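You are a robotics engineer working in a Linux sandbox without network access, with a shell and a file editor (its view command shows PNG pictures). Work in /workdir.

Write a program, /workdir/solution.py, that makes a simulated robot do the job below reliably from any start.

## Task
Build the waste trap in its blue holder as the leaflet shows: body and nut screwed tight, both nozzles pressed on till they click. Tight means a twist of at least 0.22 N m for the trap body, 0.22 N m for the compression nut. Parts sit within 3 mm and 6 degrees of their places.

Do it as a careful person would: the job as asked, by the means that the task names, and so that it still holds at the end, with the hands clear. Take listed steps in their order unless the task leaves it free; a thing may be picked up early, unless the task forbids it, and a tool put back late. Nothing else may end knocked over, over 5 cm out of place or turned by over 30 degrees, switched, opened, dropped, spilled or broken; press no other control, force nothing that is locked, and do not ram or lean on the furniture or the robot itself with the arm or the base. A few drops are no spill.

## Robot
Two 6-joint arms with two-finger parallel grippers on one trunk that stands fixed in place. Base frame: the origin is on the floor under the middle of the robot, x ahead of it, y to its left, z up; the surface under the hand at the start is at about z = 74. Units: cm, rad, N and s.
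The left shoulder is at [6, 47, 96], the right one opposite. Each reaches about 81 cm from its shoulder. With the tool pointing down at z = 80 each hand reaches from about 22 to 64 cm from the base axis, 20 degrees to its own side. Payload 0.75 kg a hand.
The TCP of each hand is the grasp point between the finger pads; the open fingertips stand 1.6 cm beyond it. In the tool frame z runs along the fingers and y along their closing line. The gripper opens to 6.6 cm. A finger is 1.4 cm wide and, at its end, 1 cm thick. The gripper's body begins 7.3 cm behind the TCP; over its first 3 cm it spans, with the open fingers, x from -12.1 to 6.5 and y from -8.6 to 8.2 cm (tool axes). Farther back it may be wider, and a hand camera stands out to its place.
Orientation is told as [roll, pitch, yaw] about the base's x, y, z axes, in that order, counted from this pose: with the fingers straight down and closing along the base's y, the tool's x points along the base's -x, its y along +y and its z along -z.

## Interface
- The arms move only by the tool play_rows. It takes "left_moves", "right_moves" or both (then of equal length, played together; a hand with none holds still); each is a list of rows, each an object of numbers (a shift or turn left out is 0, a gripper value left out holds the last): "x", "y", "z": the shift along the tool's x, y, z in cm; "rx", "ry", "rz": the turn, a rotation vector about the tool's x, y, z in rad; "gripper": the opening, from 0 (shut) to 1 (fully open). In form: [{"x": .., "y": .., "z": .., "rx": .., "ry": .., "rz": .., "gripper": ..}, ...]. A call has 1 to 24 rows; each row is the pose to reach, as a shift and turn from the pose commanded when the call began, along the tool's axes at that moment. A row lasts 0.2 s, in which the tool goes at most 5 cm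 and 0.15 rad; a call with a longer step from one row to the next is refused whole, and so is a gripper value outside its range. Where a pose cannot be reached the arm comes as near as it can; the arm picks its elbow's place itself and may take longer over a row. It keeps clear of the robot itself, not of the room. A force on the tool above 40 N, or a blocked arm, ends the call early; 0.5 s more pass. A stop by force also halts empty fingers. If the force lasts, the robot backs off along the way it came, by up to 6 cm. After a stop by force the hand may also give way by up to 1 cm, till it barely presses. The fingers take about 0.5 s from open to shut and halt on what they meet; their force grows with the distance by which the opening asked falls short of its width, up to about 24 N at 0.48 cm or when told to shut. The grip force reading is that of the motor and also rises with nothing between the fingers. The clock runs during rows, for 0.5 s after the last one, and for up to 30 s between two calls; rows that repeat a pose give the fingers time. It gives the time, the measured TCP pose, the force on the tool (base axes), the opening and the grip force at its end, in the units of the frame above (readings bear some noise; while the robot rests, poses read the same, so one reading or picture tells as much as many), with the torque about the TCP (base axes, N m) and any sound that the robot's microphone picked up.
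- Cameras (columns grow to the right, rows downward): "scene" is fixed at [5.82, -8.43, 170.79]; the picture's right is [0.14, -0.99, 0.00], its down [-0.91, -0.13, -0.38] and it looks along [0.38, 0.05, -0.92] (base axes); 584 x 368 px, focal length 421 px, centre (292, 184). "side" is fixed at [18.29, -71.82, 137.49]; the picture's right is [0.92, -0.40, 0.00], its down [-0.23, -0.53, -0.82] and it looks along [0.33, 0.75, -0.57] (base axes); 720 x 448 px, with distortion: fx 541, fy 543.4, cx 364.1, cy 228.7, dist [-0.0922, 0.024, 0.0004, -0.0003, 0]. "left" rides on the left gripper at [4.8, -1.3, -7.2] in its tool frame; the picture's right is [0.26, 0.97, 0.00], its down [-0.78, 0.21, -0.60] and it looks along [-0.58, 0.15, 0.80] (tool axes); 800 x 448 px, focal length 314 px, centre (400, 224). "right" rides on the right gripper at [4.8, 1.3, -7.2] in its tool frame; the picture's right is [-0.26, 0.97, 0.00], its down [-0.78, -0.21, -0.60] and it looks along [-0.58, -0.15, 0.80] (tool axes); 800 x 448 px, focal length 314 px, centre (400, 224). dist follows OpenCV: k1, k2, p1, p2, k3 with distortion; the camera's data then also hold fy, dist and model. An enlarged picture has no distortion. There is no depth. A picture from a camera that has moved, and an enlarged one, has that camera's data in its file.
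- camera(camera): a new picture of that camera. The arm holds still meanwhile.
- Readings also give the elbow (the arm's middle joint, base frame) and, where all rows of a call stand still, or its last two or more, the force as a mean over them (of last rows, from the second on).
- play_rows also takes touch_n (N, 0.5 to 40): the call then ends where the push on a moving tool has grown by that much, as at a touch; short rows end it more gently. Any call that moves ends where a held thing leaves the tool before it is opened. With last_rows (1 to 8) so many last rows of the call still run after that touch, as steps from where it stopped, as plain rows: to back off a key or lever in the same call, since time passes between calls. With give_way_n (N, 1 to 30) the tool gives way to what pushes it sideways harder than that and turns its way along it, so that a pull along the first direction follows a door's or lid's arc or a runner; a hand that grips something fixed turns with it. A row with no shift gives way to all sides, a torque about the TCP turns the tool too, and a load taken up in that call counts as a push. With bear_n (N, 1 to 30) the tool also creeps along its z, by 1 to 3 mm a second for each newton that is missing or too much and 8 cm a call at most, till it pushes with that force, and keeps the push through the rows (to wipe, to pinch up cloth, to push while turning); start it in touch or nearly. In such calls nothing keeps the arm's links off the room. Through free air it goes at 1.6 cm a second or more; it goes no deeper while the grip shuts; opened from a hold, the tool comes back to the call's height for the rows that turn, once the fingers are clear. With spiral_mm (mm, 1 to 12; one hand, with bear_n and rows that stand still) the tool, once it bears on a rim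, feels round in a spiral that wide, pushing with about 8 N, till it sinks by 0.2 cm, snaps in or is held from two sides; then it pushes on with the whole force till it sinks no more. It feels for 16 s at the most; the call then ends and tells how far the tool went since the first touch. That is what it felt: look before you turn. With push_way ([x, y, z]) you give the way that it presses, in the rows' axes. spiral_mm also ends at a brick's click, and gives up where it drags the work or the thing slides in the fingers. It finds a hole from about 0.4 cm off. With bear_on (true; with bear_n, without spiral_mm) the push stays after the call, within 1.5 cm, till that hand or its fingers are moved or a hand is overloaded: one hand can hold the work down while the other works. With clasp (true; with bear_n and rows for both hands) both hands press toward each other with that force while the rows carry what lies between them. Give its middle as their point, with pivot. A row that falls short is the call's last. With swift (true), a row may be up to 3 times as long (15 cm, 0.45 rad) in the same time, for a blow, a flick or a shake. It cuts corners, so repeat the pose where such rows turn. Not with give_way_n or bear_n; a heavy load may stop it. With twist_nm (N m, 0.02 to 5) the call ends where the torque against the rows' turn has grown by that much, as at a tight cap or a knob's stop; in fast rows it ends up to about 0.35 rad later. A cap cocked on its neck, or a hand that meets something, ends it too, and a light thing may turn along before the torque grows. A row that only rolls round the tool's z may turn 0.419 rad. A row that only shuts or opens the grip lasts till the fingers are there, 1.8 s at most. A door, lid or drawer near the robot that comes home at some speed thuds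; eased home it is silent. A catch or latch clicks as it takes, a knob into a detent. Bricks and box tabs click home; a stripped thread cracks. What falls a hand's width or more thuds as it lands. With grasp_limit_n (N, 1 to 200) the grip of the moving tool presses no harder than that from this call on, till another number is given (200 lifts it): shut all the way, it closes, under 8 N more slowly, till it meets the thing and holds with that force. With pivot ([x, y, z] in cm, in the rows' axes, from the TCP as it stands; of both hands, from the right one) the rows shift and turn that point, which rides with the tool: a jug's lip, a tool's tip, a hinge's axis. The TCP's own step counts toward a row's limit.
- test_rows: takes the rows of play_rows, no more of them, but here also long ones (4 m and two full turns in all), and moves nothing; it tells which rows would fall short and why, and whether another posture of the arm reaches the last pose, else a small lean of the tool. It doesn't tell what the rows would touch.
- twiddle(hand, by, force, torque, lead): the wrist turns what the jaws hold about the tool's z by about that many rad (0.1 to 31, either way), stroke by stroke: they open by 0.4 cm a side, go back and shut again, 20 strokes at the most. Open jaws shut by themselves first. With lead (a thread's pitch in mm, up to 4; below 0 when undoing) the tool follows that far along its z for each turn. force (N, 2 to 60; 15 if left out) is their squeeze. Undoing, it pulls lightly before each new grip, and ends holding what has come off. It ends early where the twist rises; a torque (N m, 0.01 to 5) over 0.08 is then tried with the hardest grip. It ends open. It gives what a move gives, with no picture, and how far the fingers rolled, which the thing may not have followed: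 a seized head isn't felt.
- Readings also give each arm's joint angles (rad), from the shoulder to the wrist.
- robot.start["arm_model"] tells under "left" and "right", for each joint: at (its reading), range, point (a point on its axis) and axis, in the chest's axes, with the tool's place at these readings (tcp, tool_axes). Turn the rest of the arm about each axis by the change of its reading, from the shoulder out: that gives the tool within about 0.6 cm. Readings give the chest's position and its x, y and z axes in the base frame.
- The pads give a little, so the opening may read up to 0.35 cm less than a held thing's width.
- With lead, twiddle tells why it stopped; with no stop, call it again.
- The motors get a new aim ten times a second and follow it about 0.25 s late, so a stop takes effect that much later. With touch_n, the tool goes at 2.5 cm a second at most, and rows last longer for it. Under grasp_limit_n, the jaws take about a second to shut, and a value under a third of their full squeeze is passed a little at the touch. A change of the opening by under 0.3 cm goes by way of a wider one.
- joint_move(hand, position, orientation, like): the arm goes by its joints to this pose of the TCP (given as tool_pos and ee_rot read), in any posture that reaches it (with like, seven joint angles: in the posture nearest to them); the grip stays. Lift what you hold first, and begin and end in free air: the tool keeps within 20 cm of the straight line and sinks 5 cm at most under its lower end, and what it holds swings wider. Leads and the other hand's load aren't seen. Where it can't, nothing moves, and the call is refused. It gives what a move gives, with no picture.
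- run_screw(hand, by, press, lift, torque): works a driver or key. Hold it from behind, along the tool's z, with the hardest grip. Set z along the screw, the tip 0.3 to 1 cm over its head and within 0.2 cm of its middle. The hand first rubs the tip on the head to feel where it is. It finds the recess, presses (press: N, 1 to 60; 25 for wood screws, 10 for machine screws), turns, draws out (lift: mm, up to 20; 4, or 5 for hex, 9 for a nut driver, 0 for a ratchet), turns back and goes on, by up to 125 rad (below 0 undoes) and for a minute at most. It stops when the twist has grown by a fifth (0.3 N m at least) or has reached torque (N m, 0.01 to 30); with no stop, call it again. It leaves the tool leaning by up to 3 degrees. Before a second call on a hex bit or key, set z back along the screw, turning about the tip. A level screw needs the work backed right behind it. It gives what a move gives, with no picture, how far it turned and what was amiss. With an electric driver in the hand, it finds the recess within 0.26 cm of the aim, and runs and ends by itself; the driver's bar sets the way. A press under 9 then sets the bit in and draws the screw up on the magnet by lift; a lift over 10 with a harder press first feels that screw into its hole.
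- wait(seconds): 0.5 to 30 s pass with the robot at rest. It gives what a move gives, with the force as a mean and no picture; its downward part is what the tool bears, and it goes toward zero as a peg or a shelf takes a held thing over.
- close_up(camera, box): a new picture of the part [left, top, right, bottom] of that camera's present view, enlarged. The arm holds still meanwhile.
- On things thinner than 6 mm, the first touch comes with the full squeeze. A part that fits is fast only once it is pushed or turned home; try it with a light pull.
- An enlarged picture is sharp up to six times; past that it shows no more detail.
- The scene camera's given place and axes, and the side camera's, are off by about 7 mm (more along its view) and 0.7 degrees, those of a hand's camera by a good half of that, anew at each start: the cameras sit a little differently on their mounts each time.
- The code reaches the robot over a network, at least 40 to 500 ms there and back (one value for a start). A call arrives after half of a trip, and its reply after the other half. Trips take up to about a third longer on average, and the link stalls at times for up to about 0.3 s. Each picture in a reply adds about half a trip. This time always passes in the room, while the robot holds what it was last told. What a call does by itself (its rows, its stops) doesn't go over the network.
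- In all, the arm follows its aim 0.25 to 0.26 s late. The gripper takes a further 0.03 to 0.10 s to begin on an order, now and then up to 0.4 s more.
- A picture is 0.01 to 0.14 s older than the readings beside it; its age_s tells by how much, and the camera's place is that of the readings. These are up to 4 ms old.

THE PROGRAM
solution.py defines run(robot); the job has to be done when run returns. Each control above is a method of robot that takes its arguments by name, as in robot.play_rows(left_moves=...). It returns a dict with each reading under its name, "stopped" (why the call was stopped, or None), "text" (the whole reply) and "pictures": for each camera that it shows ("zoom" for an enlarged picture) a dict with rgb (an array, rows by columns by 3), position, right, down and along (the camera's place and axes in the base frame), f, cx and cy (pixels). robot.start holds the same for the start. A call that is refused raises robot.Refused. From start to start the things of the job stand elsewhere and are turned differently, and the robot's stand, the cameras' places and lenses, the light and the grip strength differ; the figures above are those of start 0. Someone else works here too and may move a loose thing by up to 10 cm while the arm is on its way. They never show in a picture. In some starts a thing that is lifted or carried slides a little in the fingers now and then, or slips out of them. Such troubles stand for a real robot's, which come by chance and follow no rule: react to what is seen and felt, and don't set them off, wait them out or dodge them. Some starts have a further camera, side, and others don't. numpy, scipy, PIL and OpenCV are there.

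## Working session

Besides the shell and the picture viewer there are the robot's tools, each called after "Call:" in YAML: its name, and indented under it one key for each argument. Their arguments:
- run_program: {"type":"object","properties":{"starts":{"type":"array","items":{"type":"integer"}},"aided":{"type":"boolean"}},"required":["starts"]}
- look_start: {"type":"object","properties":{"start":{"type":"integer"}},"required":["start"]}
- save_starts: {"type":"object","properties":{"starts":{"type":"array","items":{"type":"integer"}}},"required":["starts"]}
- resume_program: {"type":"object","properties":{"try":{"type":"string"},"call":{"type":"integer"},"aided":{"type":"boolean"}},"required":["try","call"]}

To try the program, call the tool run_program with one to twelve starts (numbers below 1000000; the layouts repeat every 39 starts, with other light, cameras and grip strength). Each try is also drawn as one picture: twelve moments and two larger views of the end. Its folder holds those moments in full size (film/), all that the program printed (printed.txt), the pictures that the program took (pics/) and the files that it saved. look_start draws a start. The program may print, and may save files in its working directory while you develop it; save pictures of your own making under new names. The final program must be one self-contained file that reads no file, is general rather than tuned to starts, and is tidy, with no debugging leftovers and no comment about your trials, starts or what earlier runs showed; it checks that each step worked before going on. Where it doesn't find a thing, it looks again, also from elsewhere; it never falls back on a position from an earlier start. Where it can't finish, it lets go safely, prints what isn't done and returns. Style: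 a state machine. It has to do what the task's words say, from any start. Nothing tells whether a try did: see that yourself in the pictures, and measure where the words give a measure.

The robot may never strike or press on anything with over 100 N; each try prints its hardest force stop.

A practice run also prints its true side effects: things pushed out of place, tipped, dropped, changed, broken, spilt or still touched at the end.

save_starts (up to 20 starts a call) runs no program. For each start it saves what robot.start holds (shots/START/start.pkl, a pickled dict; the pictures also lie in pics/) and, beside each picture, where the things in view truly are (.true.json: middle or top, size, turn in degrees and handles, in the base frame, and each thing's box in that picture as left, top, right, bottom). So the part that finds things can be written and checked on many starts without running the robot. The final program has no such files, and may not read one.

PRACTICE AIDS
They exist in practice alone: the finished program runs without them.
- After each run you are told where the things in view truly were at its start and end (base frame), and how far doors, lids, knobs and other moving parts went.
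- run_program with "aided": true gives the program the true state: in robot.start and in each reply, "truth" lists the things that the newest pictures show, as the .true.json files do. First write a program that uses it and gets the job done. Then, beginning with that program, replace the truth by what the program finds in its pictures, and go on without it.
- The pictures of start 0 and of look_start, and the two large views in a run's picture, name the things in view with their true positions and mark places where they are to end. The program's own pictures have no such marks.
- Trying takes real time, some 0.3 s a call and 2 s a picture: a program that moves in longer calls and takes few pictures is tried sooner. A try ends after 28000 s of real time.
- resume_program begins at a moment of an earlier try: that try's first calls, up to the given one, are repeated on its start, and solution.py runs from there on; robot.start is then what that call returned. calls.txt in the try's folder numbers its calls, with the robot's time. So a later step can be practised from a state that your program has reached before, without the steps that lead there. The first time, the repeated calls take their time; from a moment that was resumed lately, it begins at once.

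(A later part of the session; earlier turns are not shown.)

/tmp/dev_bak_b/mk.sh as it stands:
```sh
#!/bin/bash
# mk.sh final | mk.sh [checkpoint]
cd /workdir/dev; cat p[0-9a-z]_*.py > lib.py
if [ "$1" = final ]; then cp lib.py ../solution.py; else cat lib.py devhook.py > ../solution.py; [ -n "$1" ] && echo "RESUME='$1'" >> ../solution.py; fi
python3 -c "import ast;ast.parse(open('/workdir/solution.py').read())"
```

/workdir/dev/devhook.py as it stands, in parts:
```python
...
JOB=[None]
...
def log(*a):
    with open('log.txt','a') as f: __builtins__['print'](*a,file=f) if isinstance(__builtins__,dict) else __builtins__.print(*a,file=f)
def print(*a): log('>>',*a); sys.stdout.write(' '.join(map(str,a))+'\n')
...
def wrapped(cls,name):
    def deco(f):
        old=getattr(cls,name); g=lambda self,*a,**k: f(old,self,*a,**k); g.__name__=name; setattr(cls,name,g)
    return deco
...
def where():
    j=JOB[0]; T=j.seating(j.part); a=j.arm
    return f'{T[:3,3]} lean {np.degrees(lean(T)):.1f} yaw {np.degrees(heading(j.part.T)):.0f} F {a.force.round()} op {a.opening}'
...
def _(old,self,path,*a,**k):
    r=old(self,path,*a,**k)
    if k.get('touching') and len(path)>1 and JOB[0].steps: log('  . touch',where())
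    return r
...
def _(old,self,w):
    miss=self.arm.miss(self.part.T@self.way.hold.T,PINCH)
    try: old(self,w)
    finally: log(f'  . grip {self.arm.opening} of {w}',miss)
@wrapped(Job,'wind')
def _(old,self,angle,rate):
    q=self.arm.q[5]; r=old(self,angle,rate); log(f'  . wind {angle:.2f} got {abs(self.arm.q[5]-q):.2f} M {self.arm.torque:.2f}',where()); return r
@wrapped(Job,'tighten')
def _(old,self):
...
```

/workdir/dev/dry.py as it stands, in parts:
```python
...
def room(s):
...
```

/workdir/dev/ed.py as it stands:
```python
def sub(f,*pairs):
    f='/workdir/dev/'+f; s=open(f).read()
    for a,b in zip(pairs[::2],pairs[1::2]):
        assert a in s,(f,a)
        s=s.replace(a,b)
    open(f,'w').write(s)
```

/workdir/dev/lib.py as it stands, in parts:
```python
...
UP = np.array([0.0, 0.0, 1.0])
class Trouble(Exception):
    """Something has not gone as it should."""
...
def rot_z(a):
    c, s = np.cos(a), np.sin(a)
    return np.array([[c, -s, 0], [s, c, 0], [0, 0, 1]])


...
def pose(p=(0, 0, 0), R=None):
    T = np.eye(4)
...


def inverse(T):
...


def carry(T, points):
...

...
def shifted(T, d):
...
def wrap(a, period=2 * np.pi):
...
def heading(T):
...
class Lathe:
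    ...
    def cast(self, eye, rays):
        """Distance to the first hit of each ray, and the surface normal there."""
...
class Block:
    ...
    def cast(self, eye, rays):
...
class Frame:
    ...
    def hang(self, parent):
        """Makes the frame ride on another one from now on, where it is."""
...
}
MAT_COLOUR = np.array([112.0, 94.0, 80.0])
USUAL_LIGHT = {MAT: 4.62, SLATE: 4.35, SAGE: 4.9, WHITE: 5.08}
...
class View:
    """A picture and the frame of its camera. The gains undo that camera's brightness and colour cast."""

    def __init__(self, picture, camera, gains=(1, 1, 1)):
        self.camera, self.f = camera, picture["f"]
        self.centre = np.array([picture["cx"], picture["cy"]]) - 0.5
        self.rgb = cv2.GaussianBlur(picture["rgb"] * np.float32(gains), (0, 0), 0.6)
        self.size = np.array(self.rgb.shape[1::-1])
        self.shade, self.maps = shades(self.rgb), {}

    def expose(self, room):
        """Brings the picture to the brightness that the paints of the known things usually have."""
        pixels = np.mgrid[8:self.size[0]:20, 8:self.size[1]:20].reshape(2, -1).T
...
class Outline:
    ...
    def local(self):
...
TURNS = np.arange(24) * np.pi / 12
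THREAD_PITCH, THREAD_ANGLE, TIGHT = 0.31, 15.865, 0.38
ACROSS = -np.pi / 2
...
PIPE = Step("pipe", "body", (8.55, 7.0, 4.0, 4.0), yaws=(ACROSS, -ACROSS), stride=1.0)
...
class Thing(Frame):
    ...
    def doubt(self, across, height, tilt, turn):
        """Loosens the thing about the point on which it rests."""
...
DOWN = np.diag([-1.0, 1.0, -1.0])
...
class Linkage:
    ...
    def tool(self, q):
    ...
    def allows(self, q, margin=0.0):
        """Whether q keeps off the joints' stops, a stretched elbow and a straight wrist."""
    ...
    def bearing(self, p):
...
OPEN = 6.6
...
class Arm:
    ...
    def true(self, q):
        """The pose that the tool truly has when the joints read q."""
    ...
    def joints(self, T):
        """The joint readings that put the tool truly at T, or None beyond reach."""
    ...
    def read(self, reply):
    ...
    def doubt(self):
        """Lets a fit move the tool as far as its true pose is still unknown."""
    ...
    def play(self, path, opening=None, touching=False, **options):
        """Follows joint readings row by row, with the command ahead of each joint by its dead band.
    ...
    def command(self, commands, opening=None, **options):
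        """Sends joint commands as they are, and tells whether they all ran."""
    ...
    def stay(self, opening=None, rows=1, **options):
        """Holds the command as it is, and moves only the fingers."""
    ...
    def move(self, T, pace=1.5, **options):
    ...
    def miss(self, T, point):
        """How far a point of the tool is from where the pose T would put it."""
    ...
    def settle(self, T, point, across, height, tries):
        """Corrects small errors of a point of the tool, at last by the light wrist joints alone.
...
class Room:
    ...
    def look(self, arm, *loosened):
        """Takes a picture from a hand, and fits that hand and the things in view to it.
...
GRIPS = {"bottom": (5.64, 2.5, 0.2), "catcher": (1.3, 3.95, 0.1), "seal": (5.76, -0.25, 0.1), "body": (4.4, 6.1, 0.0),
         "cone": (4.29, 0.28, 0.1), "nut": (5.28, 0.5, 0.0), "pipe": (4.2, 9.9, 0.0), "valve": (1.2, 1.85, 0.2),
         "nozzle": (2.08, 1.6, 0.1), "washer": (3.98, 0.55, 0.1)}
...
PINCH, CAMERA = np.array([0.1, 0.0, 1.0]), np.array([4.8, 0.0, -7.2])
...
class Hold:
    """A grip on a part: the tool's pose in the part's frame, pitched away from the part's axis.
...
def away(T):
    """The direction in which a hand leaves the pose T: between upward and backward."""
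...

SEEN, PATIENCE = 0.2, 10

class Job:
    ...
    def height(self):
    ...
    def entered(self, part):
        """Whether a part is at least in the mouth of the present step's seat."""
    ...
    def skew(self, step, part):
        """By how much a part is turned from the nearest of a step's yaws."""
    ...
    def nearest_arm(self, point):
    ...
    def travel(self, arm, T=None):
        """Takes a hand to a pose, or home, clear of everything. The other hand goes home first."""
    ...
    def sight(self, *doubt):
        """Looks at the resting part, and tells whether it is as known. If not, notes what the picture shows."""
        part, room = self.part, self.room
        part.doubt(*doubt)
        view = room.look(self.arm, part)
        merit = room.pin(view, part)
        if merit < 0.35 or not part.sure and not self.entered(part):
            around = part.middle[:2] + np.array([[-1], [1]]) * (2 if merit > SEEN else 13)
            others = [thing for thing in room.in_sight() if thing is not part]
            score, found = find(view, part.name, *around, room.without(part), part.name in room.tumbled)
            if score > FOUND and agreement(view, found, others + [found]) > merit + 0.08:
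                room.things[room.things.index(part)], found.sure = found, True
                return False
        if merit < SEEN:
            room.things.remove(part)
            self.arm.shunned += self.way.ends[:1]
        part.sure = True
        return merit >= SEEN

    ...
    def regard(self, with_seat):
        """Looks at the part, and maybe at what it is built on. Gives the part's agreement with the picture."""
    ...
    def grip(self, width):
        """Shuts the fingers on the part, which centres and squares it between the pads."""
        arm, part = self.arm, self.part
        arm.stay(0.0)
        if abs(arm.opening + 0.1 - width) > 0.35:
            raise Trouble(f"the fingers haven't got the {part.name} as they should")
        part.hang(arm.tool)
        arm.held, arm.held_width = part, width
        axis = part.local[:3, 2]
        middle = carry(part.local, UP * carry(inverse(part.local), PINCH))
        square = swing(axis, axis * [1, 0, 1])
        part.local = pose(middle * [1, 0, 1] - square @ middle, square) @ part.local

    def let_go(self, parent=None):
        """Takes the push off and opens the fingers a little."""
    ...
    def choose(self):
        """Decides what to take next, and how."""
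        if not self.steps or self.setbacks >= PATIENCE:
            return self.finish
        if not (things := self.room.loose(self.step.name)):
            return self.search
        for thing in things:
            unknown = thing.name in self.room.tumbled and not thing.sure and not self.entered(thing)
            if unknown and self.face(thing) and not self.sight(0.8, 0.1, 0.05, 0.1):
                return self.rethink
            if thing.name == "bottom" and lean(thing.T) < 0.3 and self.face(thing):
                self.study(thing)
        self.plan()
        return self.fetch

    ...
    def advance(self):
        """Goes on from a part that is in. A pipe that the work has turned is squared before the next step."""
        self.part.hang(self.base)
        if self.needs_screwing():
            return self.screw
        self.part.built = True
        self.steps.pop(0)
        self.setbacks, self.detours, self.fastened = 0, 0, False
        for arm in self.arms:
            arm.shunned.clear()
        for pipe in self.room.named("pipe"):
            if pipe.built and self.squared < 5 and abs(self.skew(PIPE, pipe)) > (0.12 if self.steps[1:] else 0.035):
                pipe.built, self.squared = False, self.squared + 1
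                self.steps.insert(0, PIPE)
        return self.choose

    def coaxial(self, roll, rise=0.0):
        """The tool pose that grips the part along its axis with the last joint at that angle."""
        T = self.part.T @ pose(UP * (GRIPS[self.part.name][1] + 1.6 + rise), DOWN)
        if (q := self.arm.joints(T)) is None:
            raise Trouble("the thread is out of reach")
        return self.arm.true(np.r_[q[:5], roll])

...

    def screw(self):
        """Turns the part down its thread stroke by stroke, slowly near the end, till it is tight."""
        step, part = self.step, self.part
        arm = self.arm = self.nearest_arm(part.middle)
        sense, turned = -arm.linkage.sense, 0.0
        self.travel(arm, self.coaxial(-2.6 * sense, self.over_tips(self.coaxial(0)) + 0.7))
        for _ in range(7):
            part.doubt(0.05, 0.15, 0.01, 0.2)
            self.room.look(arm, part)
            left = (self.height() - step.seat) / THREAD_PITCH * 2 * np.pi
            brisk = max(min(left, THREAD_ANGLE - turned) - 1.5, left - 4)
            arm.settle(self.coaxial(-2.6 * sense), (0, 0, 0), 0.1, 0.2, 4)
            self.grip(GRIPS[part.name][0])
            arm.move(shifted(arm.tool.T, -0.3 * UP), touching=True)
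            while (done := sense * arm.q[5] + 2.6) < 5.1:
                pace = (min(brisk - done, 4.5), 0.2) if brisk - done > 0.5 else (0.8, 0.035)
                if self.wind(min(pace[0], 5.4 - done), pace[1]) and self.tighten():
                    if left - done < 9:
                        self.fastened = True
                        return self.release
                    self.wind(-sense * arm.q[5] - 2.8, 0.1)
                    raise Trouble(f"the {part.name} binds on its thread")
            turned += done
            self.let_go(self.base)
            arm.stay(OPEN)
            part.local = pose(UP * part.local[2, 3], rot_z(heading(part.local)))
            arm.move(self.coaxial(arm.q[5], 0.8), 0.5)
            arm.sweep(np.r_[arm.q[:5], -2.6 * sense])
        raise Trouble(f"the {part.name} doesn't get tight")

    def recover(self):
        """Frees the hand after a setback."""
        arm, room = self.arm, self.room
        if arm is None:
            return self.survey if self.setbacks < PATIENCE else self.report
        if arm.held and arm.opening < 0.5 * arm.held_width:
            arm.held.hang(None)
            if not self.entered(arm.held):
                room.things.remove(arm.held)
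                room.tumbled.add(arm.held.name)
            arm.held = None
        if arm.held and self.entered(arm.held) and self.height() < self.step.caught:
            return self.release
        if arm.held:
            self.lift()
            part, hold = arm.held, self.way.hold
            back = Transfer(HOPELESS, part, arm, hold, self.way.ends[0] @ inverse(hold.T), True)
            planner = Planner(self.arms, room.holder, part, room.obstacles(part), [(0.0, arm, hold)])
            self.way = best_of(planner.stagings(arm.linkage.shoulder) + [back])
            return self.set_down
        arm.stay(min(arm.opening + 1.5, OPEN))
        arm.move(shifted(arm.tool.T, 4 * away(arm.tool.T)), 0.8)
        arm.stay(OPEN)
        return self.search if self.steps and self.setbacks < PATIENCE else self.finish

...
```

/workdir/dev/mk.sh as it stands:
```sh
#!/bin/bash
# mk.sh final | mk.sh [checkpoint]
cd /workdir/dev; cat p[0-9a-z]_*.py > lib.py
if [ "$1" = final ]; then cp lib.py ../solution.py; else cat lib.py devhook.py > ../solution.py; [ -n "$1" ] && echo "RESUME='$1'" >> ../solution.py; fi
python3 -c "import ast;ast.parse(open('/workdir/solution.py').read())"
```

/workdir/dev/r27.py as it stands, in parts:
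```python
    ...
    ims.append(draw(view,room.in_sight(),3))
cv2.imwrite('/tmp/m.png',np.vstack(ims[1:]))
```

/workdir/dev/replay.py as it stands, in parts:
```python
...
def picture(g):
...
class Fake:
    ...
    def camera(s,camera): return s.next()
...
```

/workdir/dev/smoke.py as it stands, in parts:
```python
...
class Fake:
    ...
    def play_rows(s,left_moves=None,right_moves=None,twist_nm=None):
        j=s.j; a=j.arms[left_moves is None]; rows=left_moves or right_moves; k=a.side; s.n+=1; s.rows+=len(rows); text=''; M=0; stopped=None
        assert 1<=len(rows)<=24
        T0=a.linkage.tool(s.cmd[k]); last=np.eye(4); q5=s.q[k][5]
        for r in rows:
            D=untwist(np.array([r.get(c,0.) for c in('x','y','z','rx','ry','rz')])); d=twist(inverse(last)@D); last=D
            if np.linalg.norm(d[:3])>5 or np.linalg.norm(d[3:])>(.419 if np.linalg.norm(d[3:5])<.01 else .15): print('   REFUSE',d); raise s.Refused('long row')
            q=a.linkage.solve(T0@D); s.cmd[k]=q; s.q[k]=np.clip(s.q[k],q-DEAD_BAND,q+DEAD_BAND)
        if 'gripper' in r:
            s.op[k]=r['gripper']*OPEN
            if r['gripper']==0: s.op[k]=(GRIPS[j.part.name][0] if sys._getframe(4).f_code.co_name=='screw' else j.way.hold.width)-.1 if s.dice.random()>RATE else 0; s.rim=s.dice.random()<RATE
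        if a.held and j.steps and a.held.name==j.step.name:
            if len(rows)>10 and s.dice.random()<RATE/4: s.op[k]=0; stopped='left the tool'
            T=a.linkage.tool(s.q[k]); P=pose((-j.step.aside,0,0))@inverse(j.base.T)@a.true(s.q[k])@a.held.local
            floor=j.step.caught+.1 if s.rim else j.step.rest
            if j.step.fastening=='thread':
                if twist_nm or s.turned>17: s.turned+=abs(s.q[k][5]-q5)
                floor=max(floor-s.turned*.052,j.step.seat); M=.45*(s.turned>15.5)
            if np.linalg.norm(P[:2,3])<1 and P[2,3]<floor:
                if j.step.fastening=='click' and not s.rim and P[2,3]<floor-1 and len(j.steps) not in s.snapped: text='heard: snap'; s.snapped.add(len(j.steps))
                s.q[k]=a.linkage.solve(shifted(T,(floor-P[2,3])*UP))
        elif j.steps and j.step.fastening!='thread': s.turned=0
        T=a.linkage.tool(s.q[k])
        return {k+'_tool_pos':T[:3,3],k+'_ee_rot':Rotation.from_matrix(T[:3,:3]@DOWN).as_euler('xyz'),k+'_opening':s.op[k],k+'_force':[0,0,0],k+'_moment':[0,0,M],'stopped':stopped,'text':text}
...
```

```bash
cd /workdir/dev; cat ed.py; python3 - <<'E'
from ed import sub
import re
s=open('pa_job.py').read()
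a=s.index('    def coaxial(self, roll, rise=0.0):'); b=s.index('    def recover(self):')
s=s[:a]+'''    def screw(self):
        """Turns the part down its thread stroke by stroke, slowly near the end, till it is tight."""
        step, part = self.step, self.part
        arm = self.arm = self.nearest_arm(part.middle)
        wrench, turned = Wrench(arm, part), 0.0
        self.travel(arm, wrench.place(0.0, CLEAR))
        while turned < 2 * THREAD_ANGLE:
            part.doubt(0.05, 0.15, 0.01, 0.2)
            self.room.look(arm, part)
            left = (self.height() - step.seat) / THREAD_PITCH * 2 * np.pi
            arm.settle(wrench.place(0.0), (0, 0, 0), 0.1, 0.2, 4)
            self.grip(GRIPS[part.name][0])
            if wrench.pull(max(min(left, THREAD_ANGLE - turned) - 1.5, left - 4)):
                if left - wrench.done < 9:
                    self.fastened = True
                    return self.release
                wrench.wind(0.2 - wrench.done, 0.05)
                raise Trouble(f"the {part.name} binds on its thread")
            turned += wrench.done
            self.let_go(self.base)
            arm.stay(OPEN)
            part.local = pose(UP * part.local[2, 3], rot_z(heading(part.local)))
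            wrench.swing_back()
        raise Trouble(f"the {part.name} doesn't get tight")

'''+s[b:]
open('pa_job.py','w').write(s)
open('p9z_wrench.py','w').write('')
import os; os.remove('p9z_wrench.py'); os.rename('pa_job.py','pb_job.py')
open('pa_wrench.py','w').write('''# ---------------------------------------------------------------- screwing

# The hand's pitch and the angle of its strokes, the handiest first.
SWINGS = ((0.0, 5.4), (0.3, 2.1), (0.5, 2.1))
# The rise that takes the fingertips over a part's top, and the torque that counts as tight.
CLEAR, TIGHT = 2.4, 0.38


class Wrench:
    """A hand that screws a part down in strokes. Angles count clockwise from a stroke's beginning.

    Where it reaches the part upright, its last joint alone turns. Farther out it leans back and swings round it."""

    def __init__(self, arm, part):
        self.arm, self.part, self.bearing = arm, part, arm.linkage.bearing(part.middle)
        self.roll = -arm.linkage.sense * np.eye(6)[5]
        for self.pitch, self.stroke in SWINGS:
            if (q := arm.joints(self.place(0.0, CLEAR))) is not None and arm.linkage.allows(q, 0.1):
                return
        raise Trouble("the thread is out of reach")

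    @property
    def done(self):
        return wrap(self.bearing - heading(self.arm.tool.T @ pose(R=DOWN))) + self.stroke / 2

    def turned(self, T, angle):
        """The tool pose T turned about the part."""
        if not self.pitch and (q := self.arm.joints(T)) is not None:
            return self.arm.true(q + angle * self.roll)
        axis = pose(carry(self.part.T, UP * GRIPS[self.part.name][1]))
        return axis @ pose(R=rot_z(-angle)) @ inverse(axis) @ T

    def place(self, angle, rise=0.0):
        """The tool pose at that angle of a stroke, raised by so much."""
        hold = Hold(self.part.name, self.bearing - heading(self.part.T), self.pitch)
        T = self.part.T @ hold.T @ pose(PINCH * [1, 0, 0])
        return self.turned(shifted(T, rise * away(T)), angle - self.stroke / 2)

    def follow(self, poses, **options):
        path = [self.arm.joints(T) for T in poses]
        if any(q is None for q in path):
            raise Trouble("the thread is out of reach")
        return self.arm.play(path, **options)

    def swing_back(self):
        """Takes the open hand over the part to the stroke's beginning."""
        self.arm.move(self.place(self.done, CLEAR), 0.6)
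        self.follow(self.place(angle, CLEAR) for angle in np.linspace(self.done, 0, int(self.done / 0.1) + 2)[1:])

    def wind(self, angle, rate):
        """Turns the gripped part under a light push, and follows the thread. Tells whether the twist rose."""
        arm, feed = self.arm, THREAD_PITCH / (2 * np.pi)
        poses = [shifted(self.turned(arm.tool.T, turn), -UP * (0.3 + feed * turn))
                 for turn in np.linspace(0, angle, int(abs(angle) / rate) + 2)[1:]]
        return not self.follow(poses, touching=True, twist_nm=0.12 if angle > 0 else 1.0) or arm.torque > 0.2

    def tighten(self):
        """Adds torque in small steps of the last joint, and tells whether it has come up to tight."""
        arm = self.arm
        for _ in range(8):
            if arm.torque < TIGHT:
                arm.command([arm.q + arm.lead + 0.018 * self.roll] * 2)
        return arm.torque >= TIGHT

    def pull(self, brisk):
        """Makes one stroke, slowly beyond the angle brisk. Tells whether the part has come tight."""
        for _ in range(20):
            if (left := self.stroke - self.done) < 0.2:
                return False
            angle, rate = (brisk - self.done, self.stroke / 45) if brisk - self.done > 0.5 else (0.8, 0.035)
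            if self.wind(min(angle, left), rate) and self.tighten():
                return True
        raise Trouble(f"the {self.part.name} doesn't turn")


''')
sub('p3_steps.py','THREAD_PITCH, THREAD_ANGLE, TIGHT = 0.31, 15.865, 0.38','THREAD_PITCH, THREAD_ANGLE = 0.31, 15.865')
sub('p2_fit.py','''MAT_COLOUR = np.array([112.0, 94.0, 80.0])''','''MAT_COLOUR, WHITE_TINT = np.array([112.0, 94.0, 80.0]), np.float32([1.06, 1.0, 0.94])''')
sub('p2_fit.py','''    """A picture and the frame of its camera. The gains undo that camera's brightness and colour cast."""
''','''    """A picture and the frame of its camera. The gains undo that camera's brightness and colour cast.

    Where the picture is overexposed, it is taken to show white plastic."""
''')
sub('p2_fit.py','''        self.rgb = cv2.GaussianBlur(picture["rgb"] * np.float32(gains), (0, 0), 0.6)
''','''        rgb = picture["rgb"] * np.float32(gains)
        white = (rgb / WHITE_TINT).max(axis=2, keepdims=True) * WHITE_TINT
        self.rgb = cv2.GaussianBlur(np.where(picture["rgb"] > 247, white, rgb), (0, 0), 0.6)
''')
sub('devhook.py','''@wrapped(Job,'wind')
def _(old,self,angle,rate):
    q=self.arm.q[5]; r=old(self,angle,rate); log(f'  . wind {angle:.2f} got {abs(self.arm.q[5]-q):.2f} M {self.arm.torque:.2f}',where()); return r
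@wrapped(Job,'tighten')''','''@wrapped(Wrench,'wind')
def _(old,self,angle,rate):
    q=self.done; r=old(self,angle,rate); log(f'  . wind p{self.pitch} {angle:.2f} got {self.done-q:.2f} M {self.arm.torque:.2f} {self.arm.moment} q2 {self.arm.q[2]:.2f}',where()); return r
@wrapped(Wrench,'tighten')''')
sub('devhook.py','''    if k.get('touching') and len(path)>1 and JOB[0].steps: log''','''    if k.get('touching') and len(path)>1 and JOB[0].steps and 'twist_nm' not in k: log''')
sub('devhook.py','''    miss=self.arm.miss(self.part.T@self.way.hold.T,PINCH)
''','''    miss=carry(inverse(self.part.T)@self.arm.tool.T,PINCH)
''')
E
cat p[0-9a-z]_*.py > lib.py; python3 r27.py | sed 's/np.float64//g'; python3 - <<'E'
import cv2,numpy as np
im=cv2.imread('/workdir/runs/035_start27/pics/517_left.png')[:,:,::-1]
print(im[165:172,380:386].reshape(-1,3)[:20].tolist()); print(np.bincount(im.ravel())[235:])
E
```

```text
def sub(f,*pairs):
    f='/workdir/dev/'+f; s=open(f).read()
    for a,b in zip(pairs[::2],pairs[1::2]):
        assert a in s,(f,a)
        s=s.replace(a,b)
    open(f,'w').write(s)
  register 0.69 2.1s   register 0.63 2.0s 483 [('holder', (0.6)), ('mat', 0.0), ('board', (0.6)), ('leaflet', (0.84)), ('pipe', (0.5)), ('body', (0.55)), ('bottom', (0.63)), ('nut', (0.48)), ('nozzle', (0.18)), ('nozzle', (0.01)), ('catcher', 0.0), ('seal', (0.04)), ('cone', 0.0), ('washer', 0.0), ('valve', 0.0), ('valve', 0.0)] [46.2  11.32 89.45] 94.12354816042264 0.4684736656570587
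513 [('holder', 0.0), ('mat', 0.0), ('board', (0.75)), ('leaflet', (0.82)), ('pipe', (0.52)), ('body', 0.0), ('bottom', 0.0), ('nut', (0.23)), ('nozzle', (0.38)), ('nozzle', (0.46)), ('catcher', 0.0), ('seal', 0.0), ('cone', 0.0), ('washer', 0.0), ('valve', 0.0), ('valve', 0.0)] [46.21 11.31 89.45] 94.05454965823316 0.4297766814835326
517 [('holder', (0.65)), ('mat', 0.0), ('board', (0.57)), ('leaflet', (0.7)), ('pipe', (0.64)), ('body', (0.72)), ('bottom', 0.0), ('nut', (0.43)), ('nozzle', (0.3)), ('nozzle', (0.3)), ('catcher', 0.0), ('seal', 0.0), ('cone', 0.0), ('washer', 0.0), ('valve', (0.02)), ('valve', 0.0)] [46.21 11.24 89.46] 93.69008531885525 0.5926957014407431
0.6352275319971095 [46.21 11.24 89.46] 93.69008531885525 0.5926957014407431
[[255, 255, 255], [255, 254, 254], [255, 254, 255], [255, 253, 254], [254, 253, 254], [255, 254, 255], [255, 255, 255], [255, 255, 255], [255, 254, 254], [255, 255, 255], [255, 254, 255], [255, 255, 255], [255, 255, 255], [255, 255, 255], [255, 255, 255], [255, 255, 255], [255, 254, 255], [255, 255, 255], [255, 255, 255], [255, 255, 255]]
[  1440   1514   1761   1890   2002   2021   2259   2408   2502   2629
   3286   4934   6622   6538   5553   5576   5616   6094   8409  26743
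 109612]
```

```bash
cd /workdir/dev; sed -i 's/np.vstack(ims\[1:\])/np.vstack(ims[::2])/' r27.py; python3 r27.py >/dev/null
```

```text
(no output)
```

View /tmp/m.png

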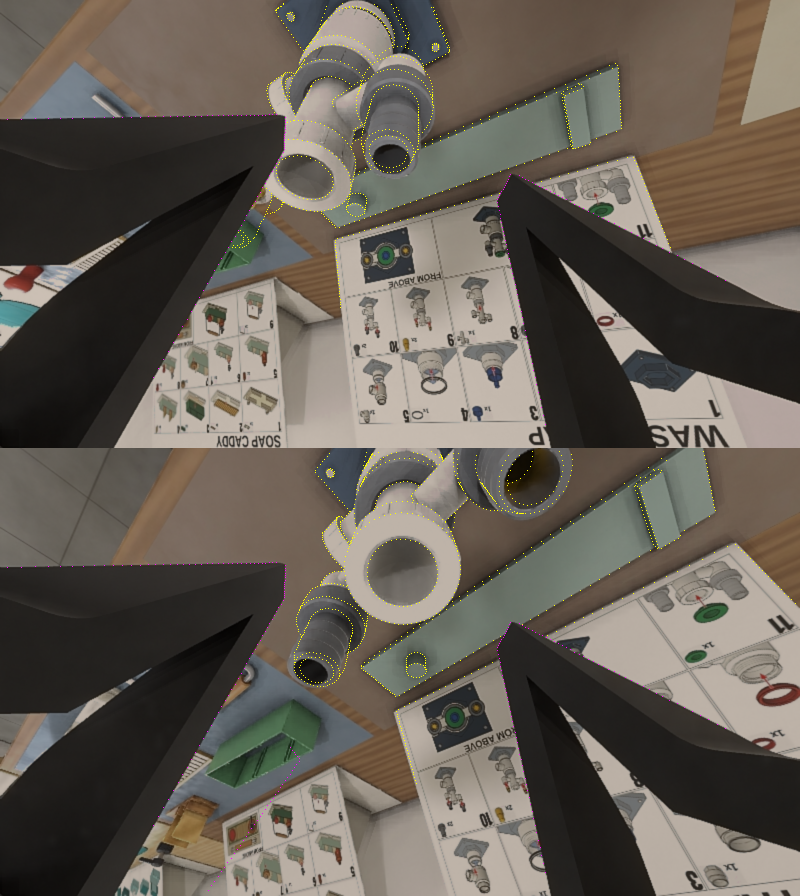

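```bash
cd /workdir/dev; python3 - <<'E'
from ed import sub
sub('pb_job.py','''        part, room = self.part, self.room
        part.doubt(*doubt)
        view = room.look(self.arm, part)
''','''        part, room = self.part, self.room
        if part.sure and self.entered(part):
            part.doubt(0.15, 0.15, 0.03, 0.05)
            self.regard(False)
            return True
        part.doubt(*doubt)
        view = room.look(self.arm, part)
''',
'''        if abs(arm.opening + 0.1 - width) > 0.35:
            raise''','''        if abs(arm.opening + 0.1 - width) > 0.35:
            part.sure = False
            raise''',
'''            arm.held.hang(None)
            if not self.entered(arm.held):''','''            arm.held.hang(None)
            arm.held.sure = False
            if not self.entered(arm.held):''')
E
sed -i "s/sys._getframe(4).f_code.co_name=='screw'/sys._getframe(4).f_code.co_name=='screw'/" smoke.py
python3 - <<'E'
s=open('/workdir/dev/smoke.py').read()
s=s.replace("""            if np.linalg.norm(d[:3])>5 or np.linalg.norm(d[3:])>(.419 if np.linalg.norm(d[3:5])<.01 else .15)""","""            if np.linalg.norm(d[:3])>5 or np.linalg.norm(d[3:])>.15""")
open('/workdir/dev/smoke.py','w').write(s)
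E
cat p[0-9a-z]_*.py > lib.py; export OMP_NUM_THREADS=1 OPENBLAS_NUM_THREADS=1; (timeout 500 python3 smoke.py 0 29 16 > /tmp/a.txt 2>&1 & timeout 500 python3 smoke.py 0 34 27 > /tmp/b.txt 2>&1; wait); cat /tmp/a.txt /tmp/b.txt
```

```text
Setback: the washer isn't home yet
Setback: the washer isn't home yet
Setback: the washer isn't home yet
Setback: the washer isn't home yet
Setback: the washer isn't home yet
Setback: the washer isn't home yet
Setback: the washer isn't home yet
The trap is built.
29 calls 414 rows 2979
The trap is built.
16 calls 281 rows 2111
The trap is built.
34 calls 326 rows 2296
Setback: the washer isn't home yet
Setback: the washer isn't home yet
Setback: the washer isn't home yet
Setback: the washer isn't home yet
Setback: the washer isn't home yet
Setback: the washer isn't home yet
Setback: the washer isn't home yet
Setback: the washer isn't home yet
Setback: the washer isn't home yet
Setback: the washer isn't home yet
Not done: washer
27 calls 374 rows 2652
```

```bash
cd /workdir/dev; python3 - <<'E'
from ed import sub
sub('pb_job.py','''            return self.search
        for thing in things:
''','''            return self.search
        if self.step is PIPE and self.squared and self.setbacks > 3 and self.entered(things[0]):
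            self.part, self.squared = things[0], SQUARINGS
            return self.advance
        for thing in things:
''','''        """Decides what to take next, and how."""''','''        """Decides what to take next, and how. A pipe that can't be squared is left as it is."""''',
'SEEN, PATIENCE = 0.2, 10','SEEN, PATIENCE, SQUARINGS = 0.2, 10, 5',
'''            if pipe.built and self.squared < 5 and abs(self.skew(PIPE, pipe)) > (0.12 if self.steps[1:] else 0.035):
''','''            askew = abs(self.skew(PIPE, pipe)) > (0.12 if self.steps[1:] else 0.035)
            if askew and pipe.built and self.squared < SQUARINGS:
''')
E
bash mk.sh
```

```text
(no output)
```

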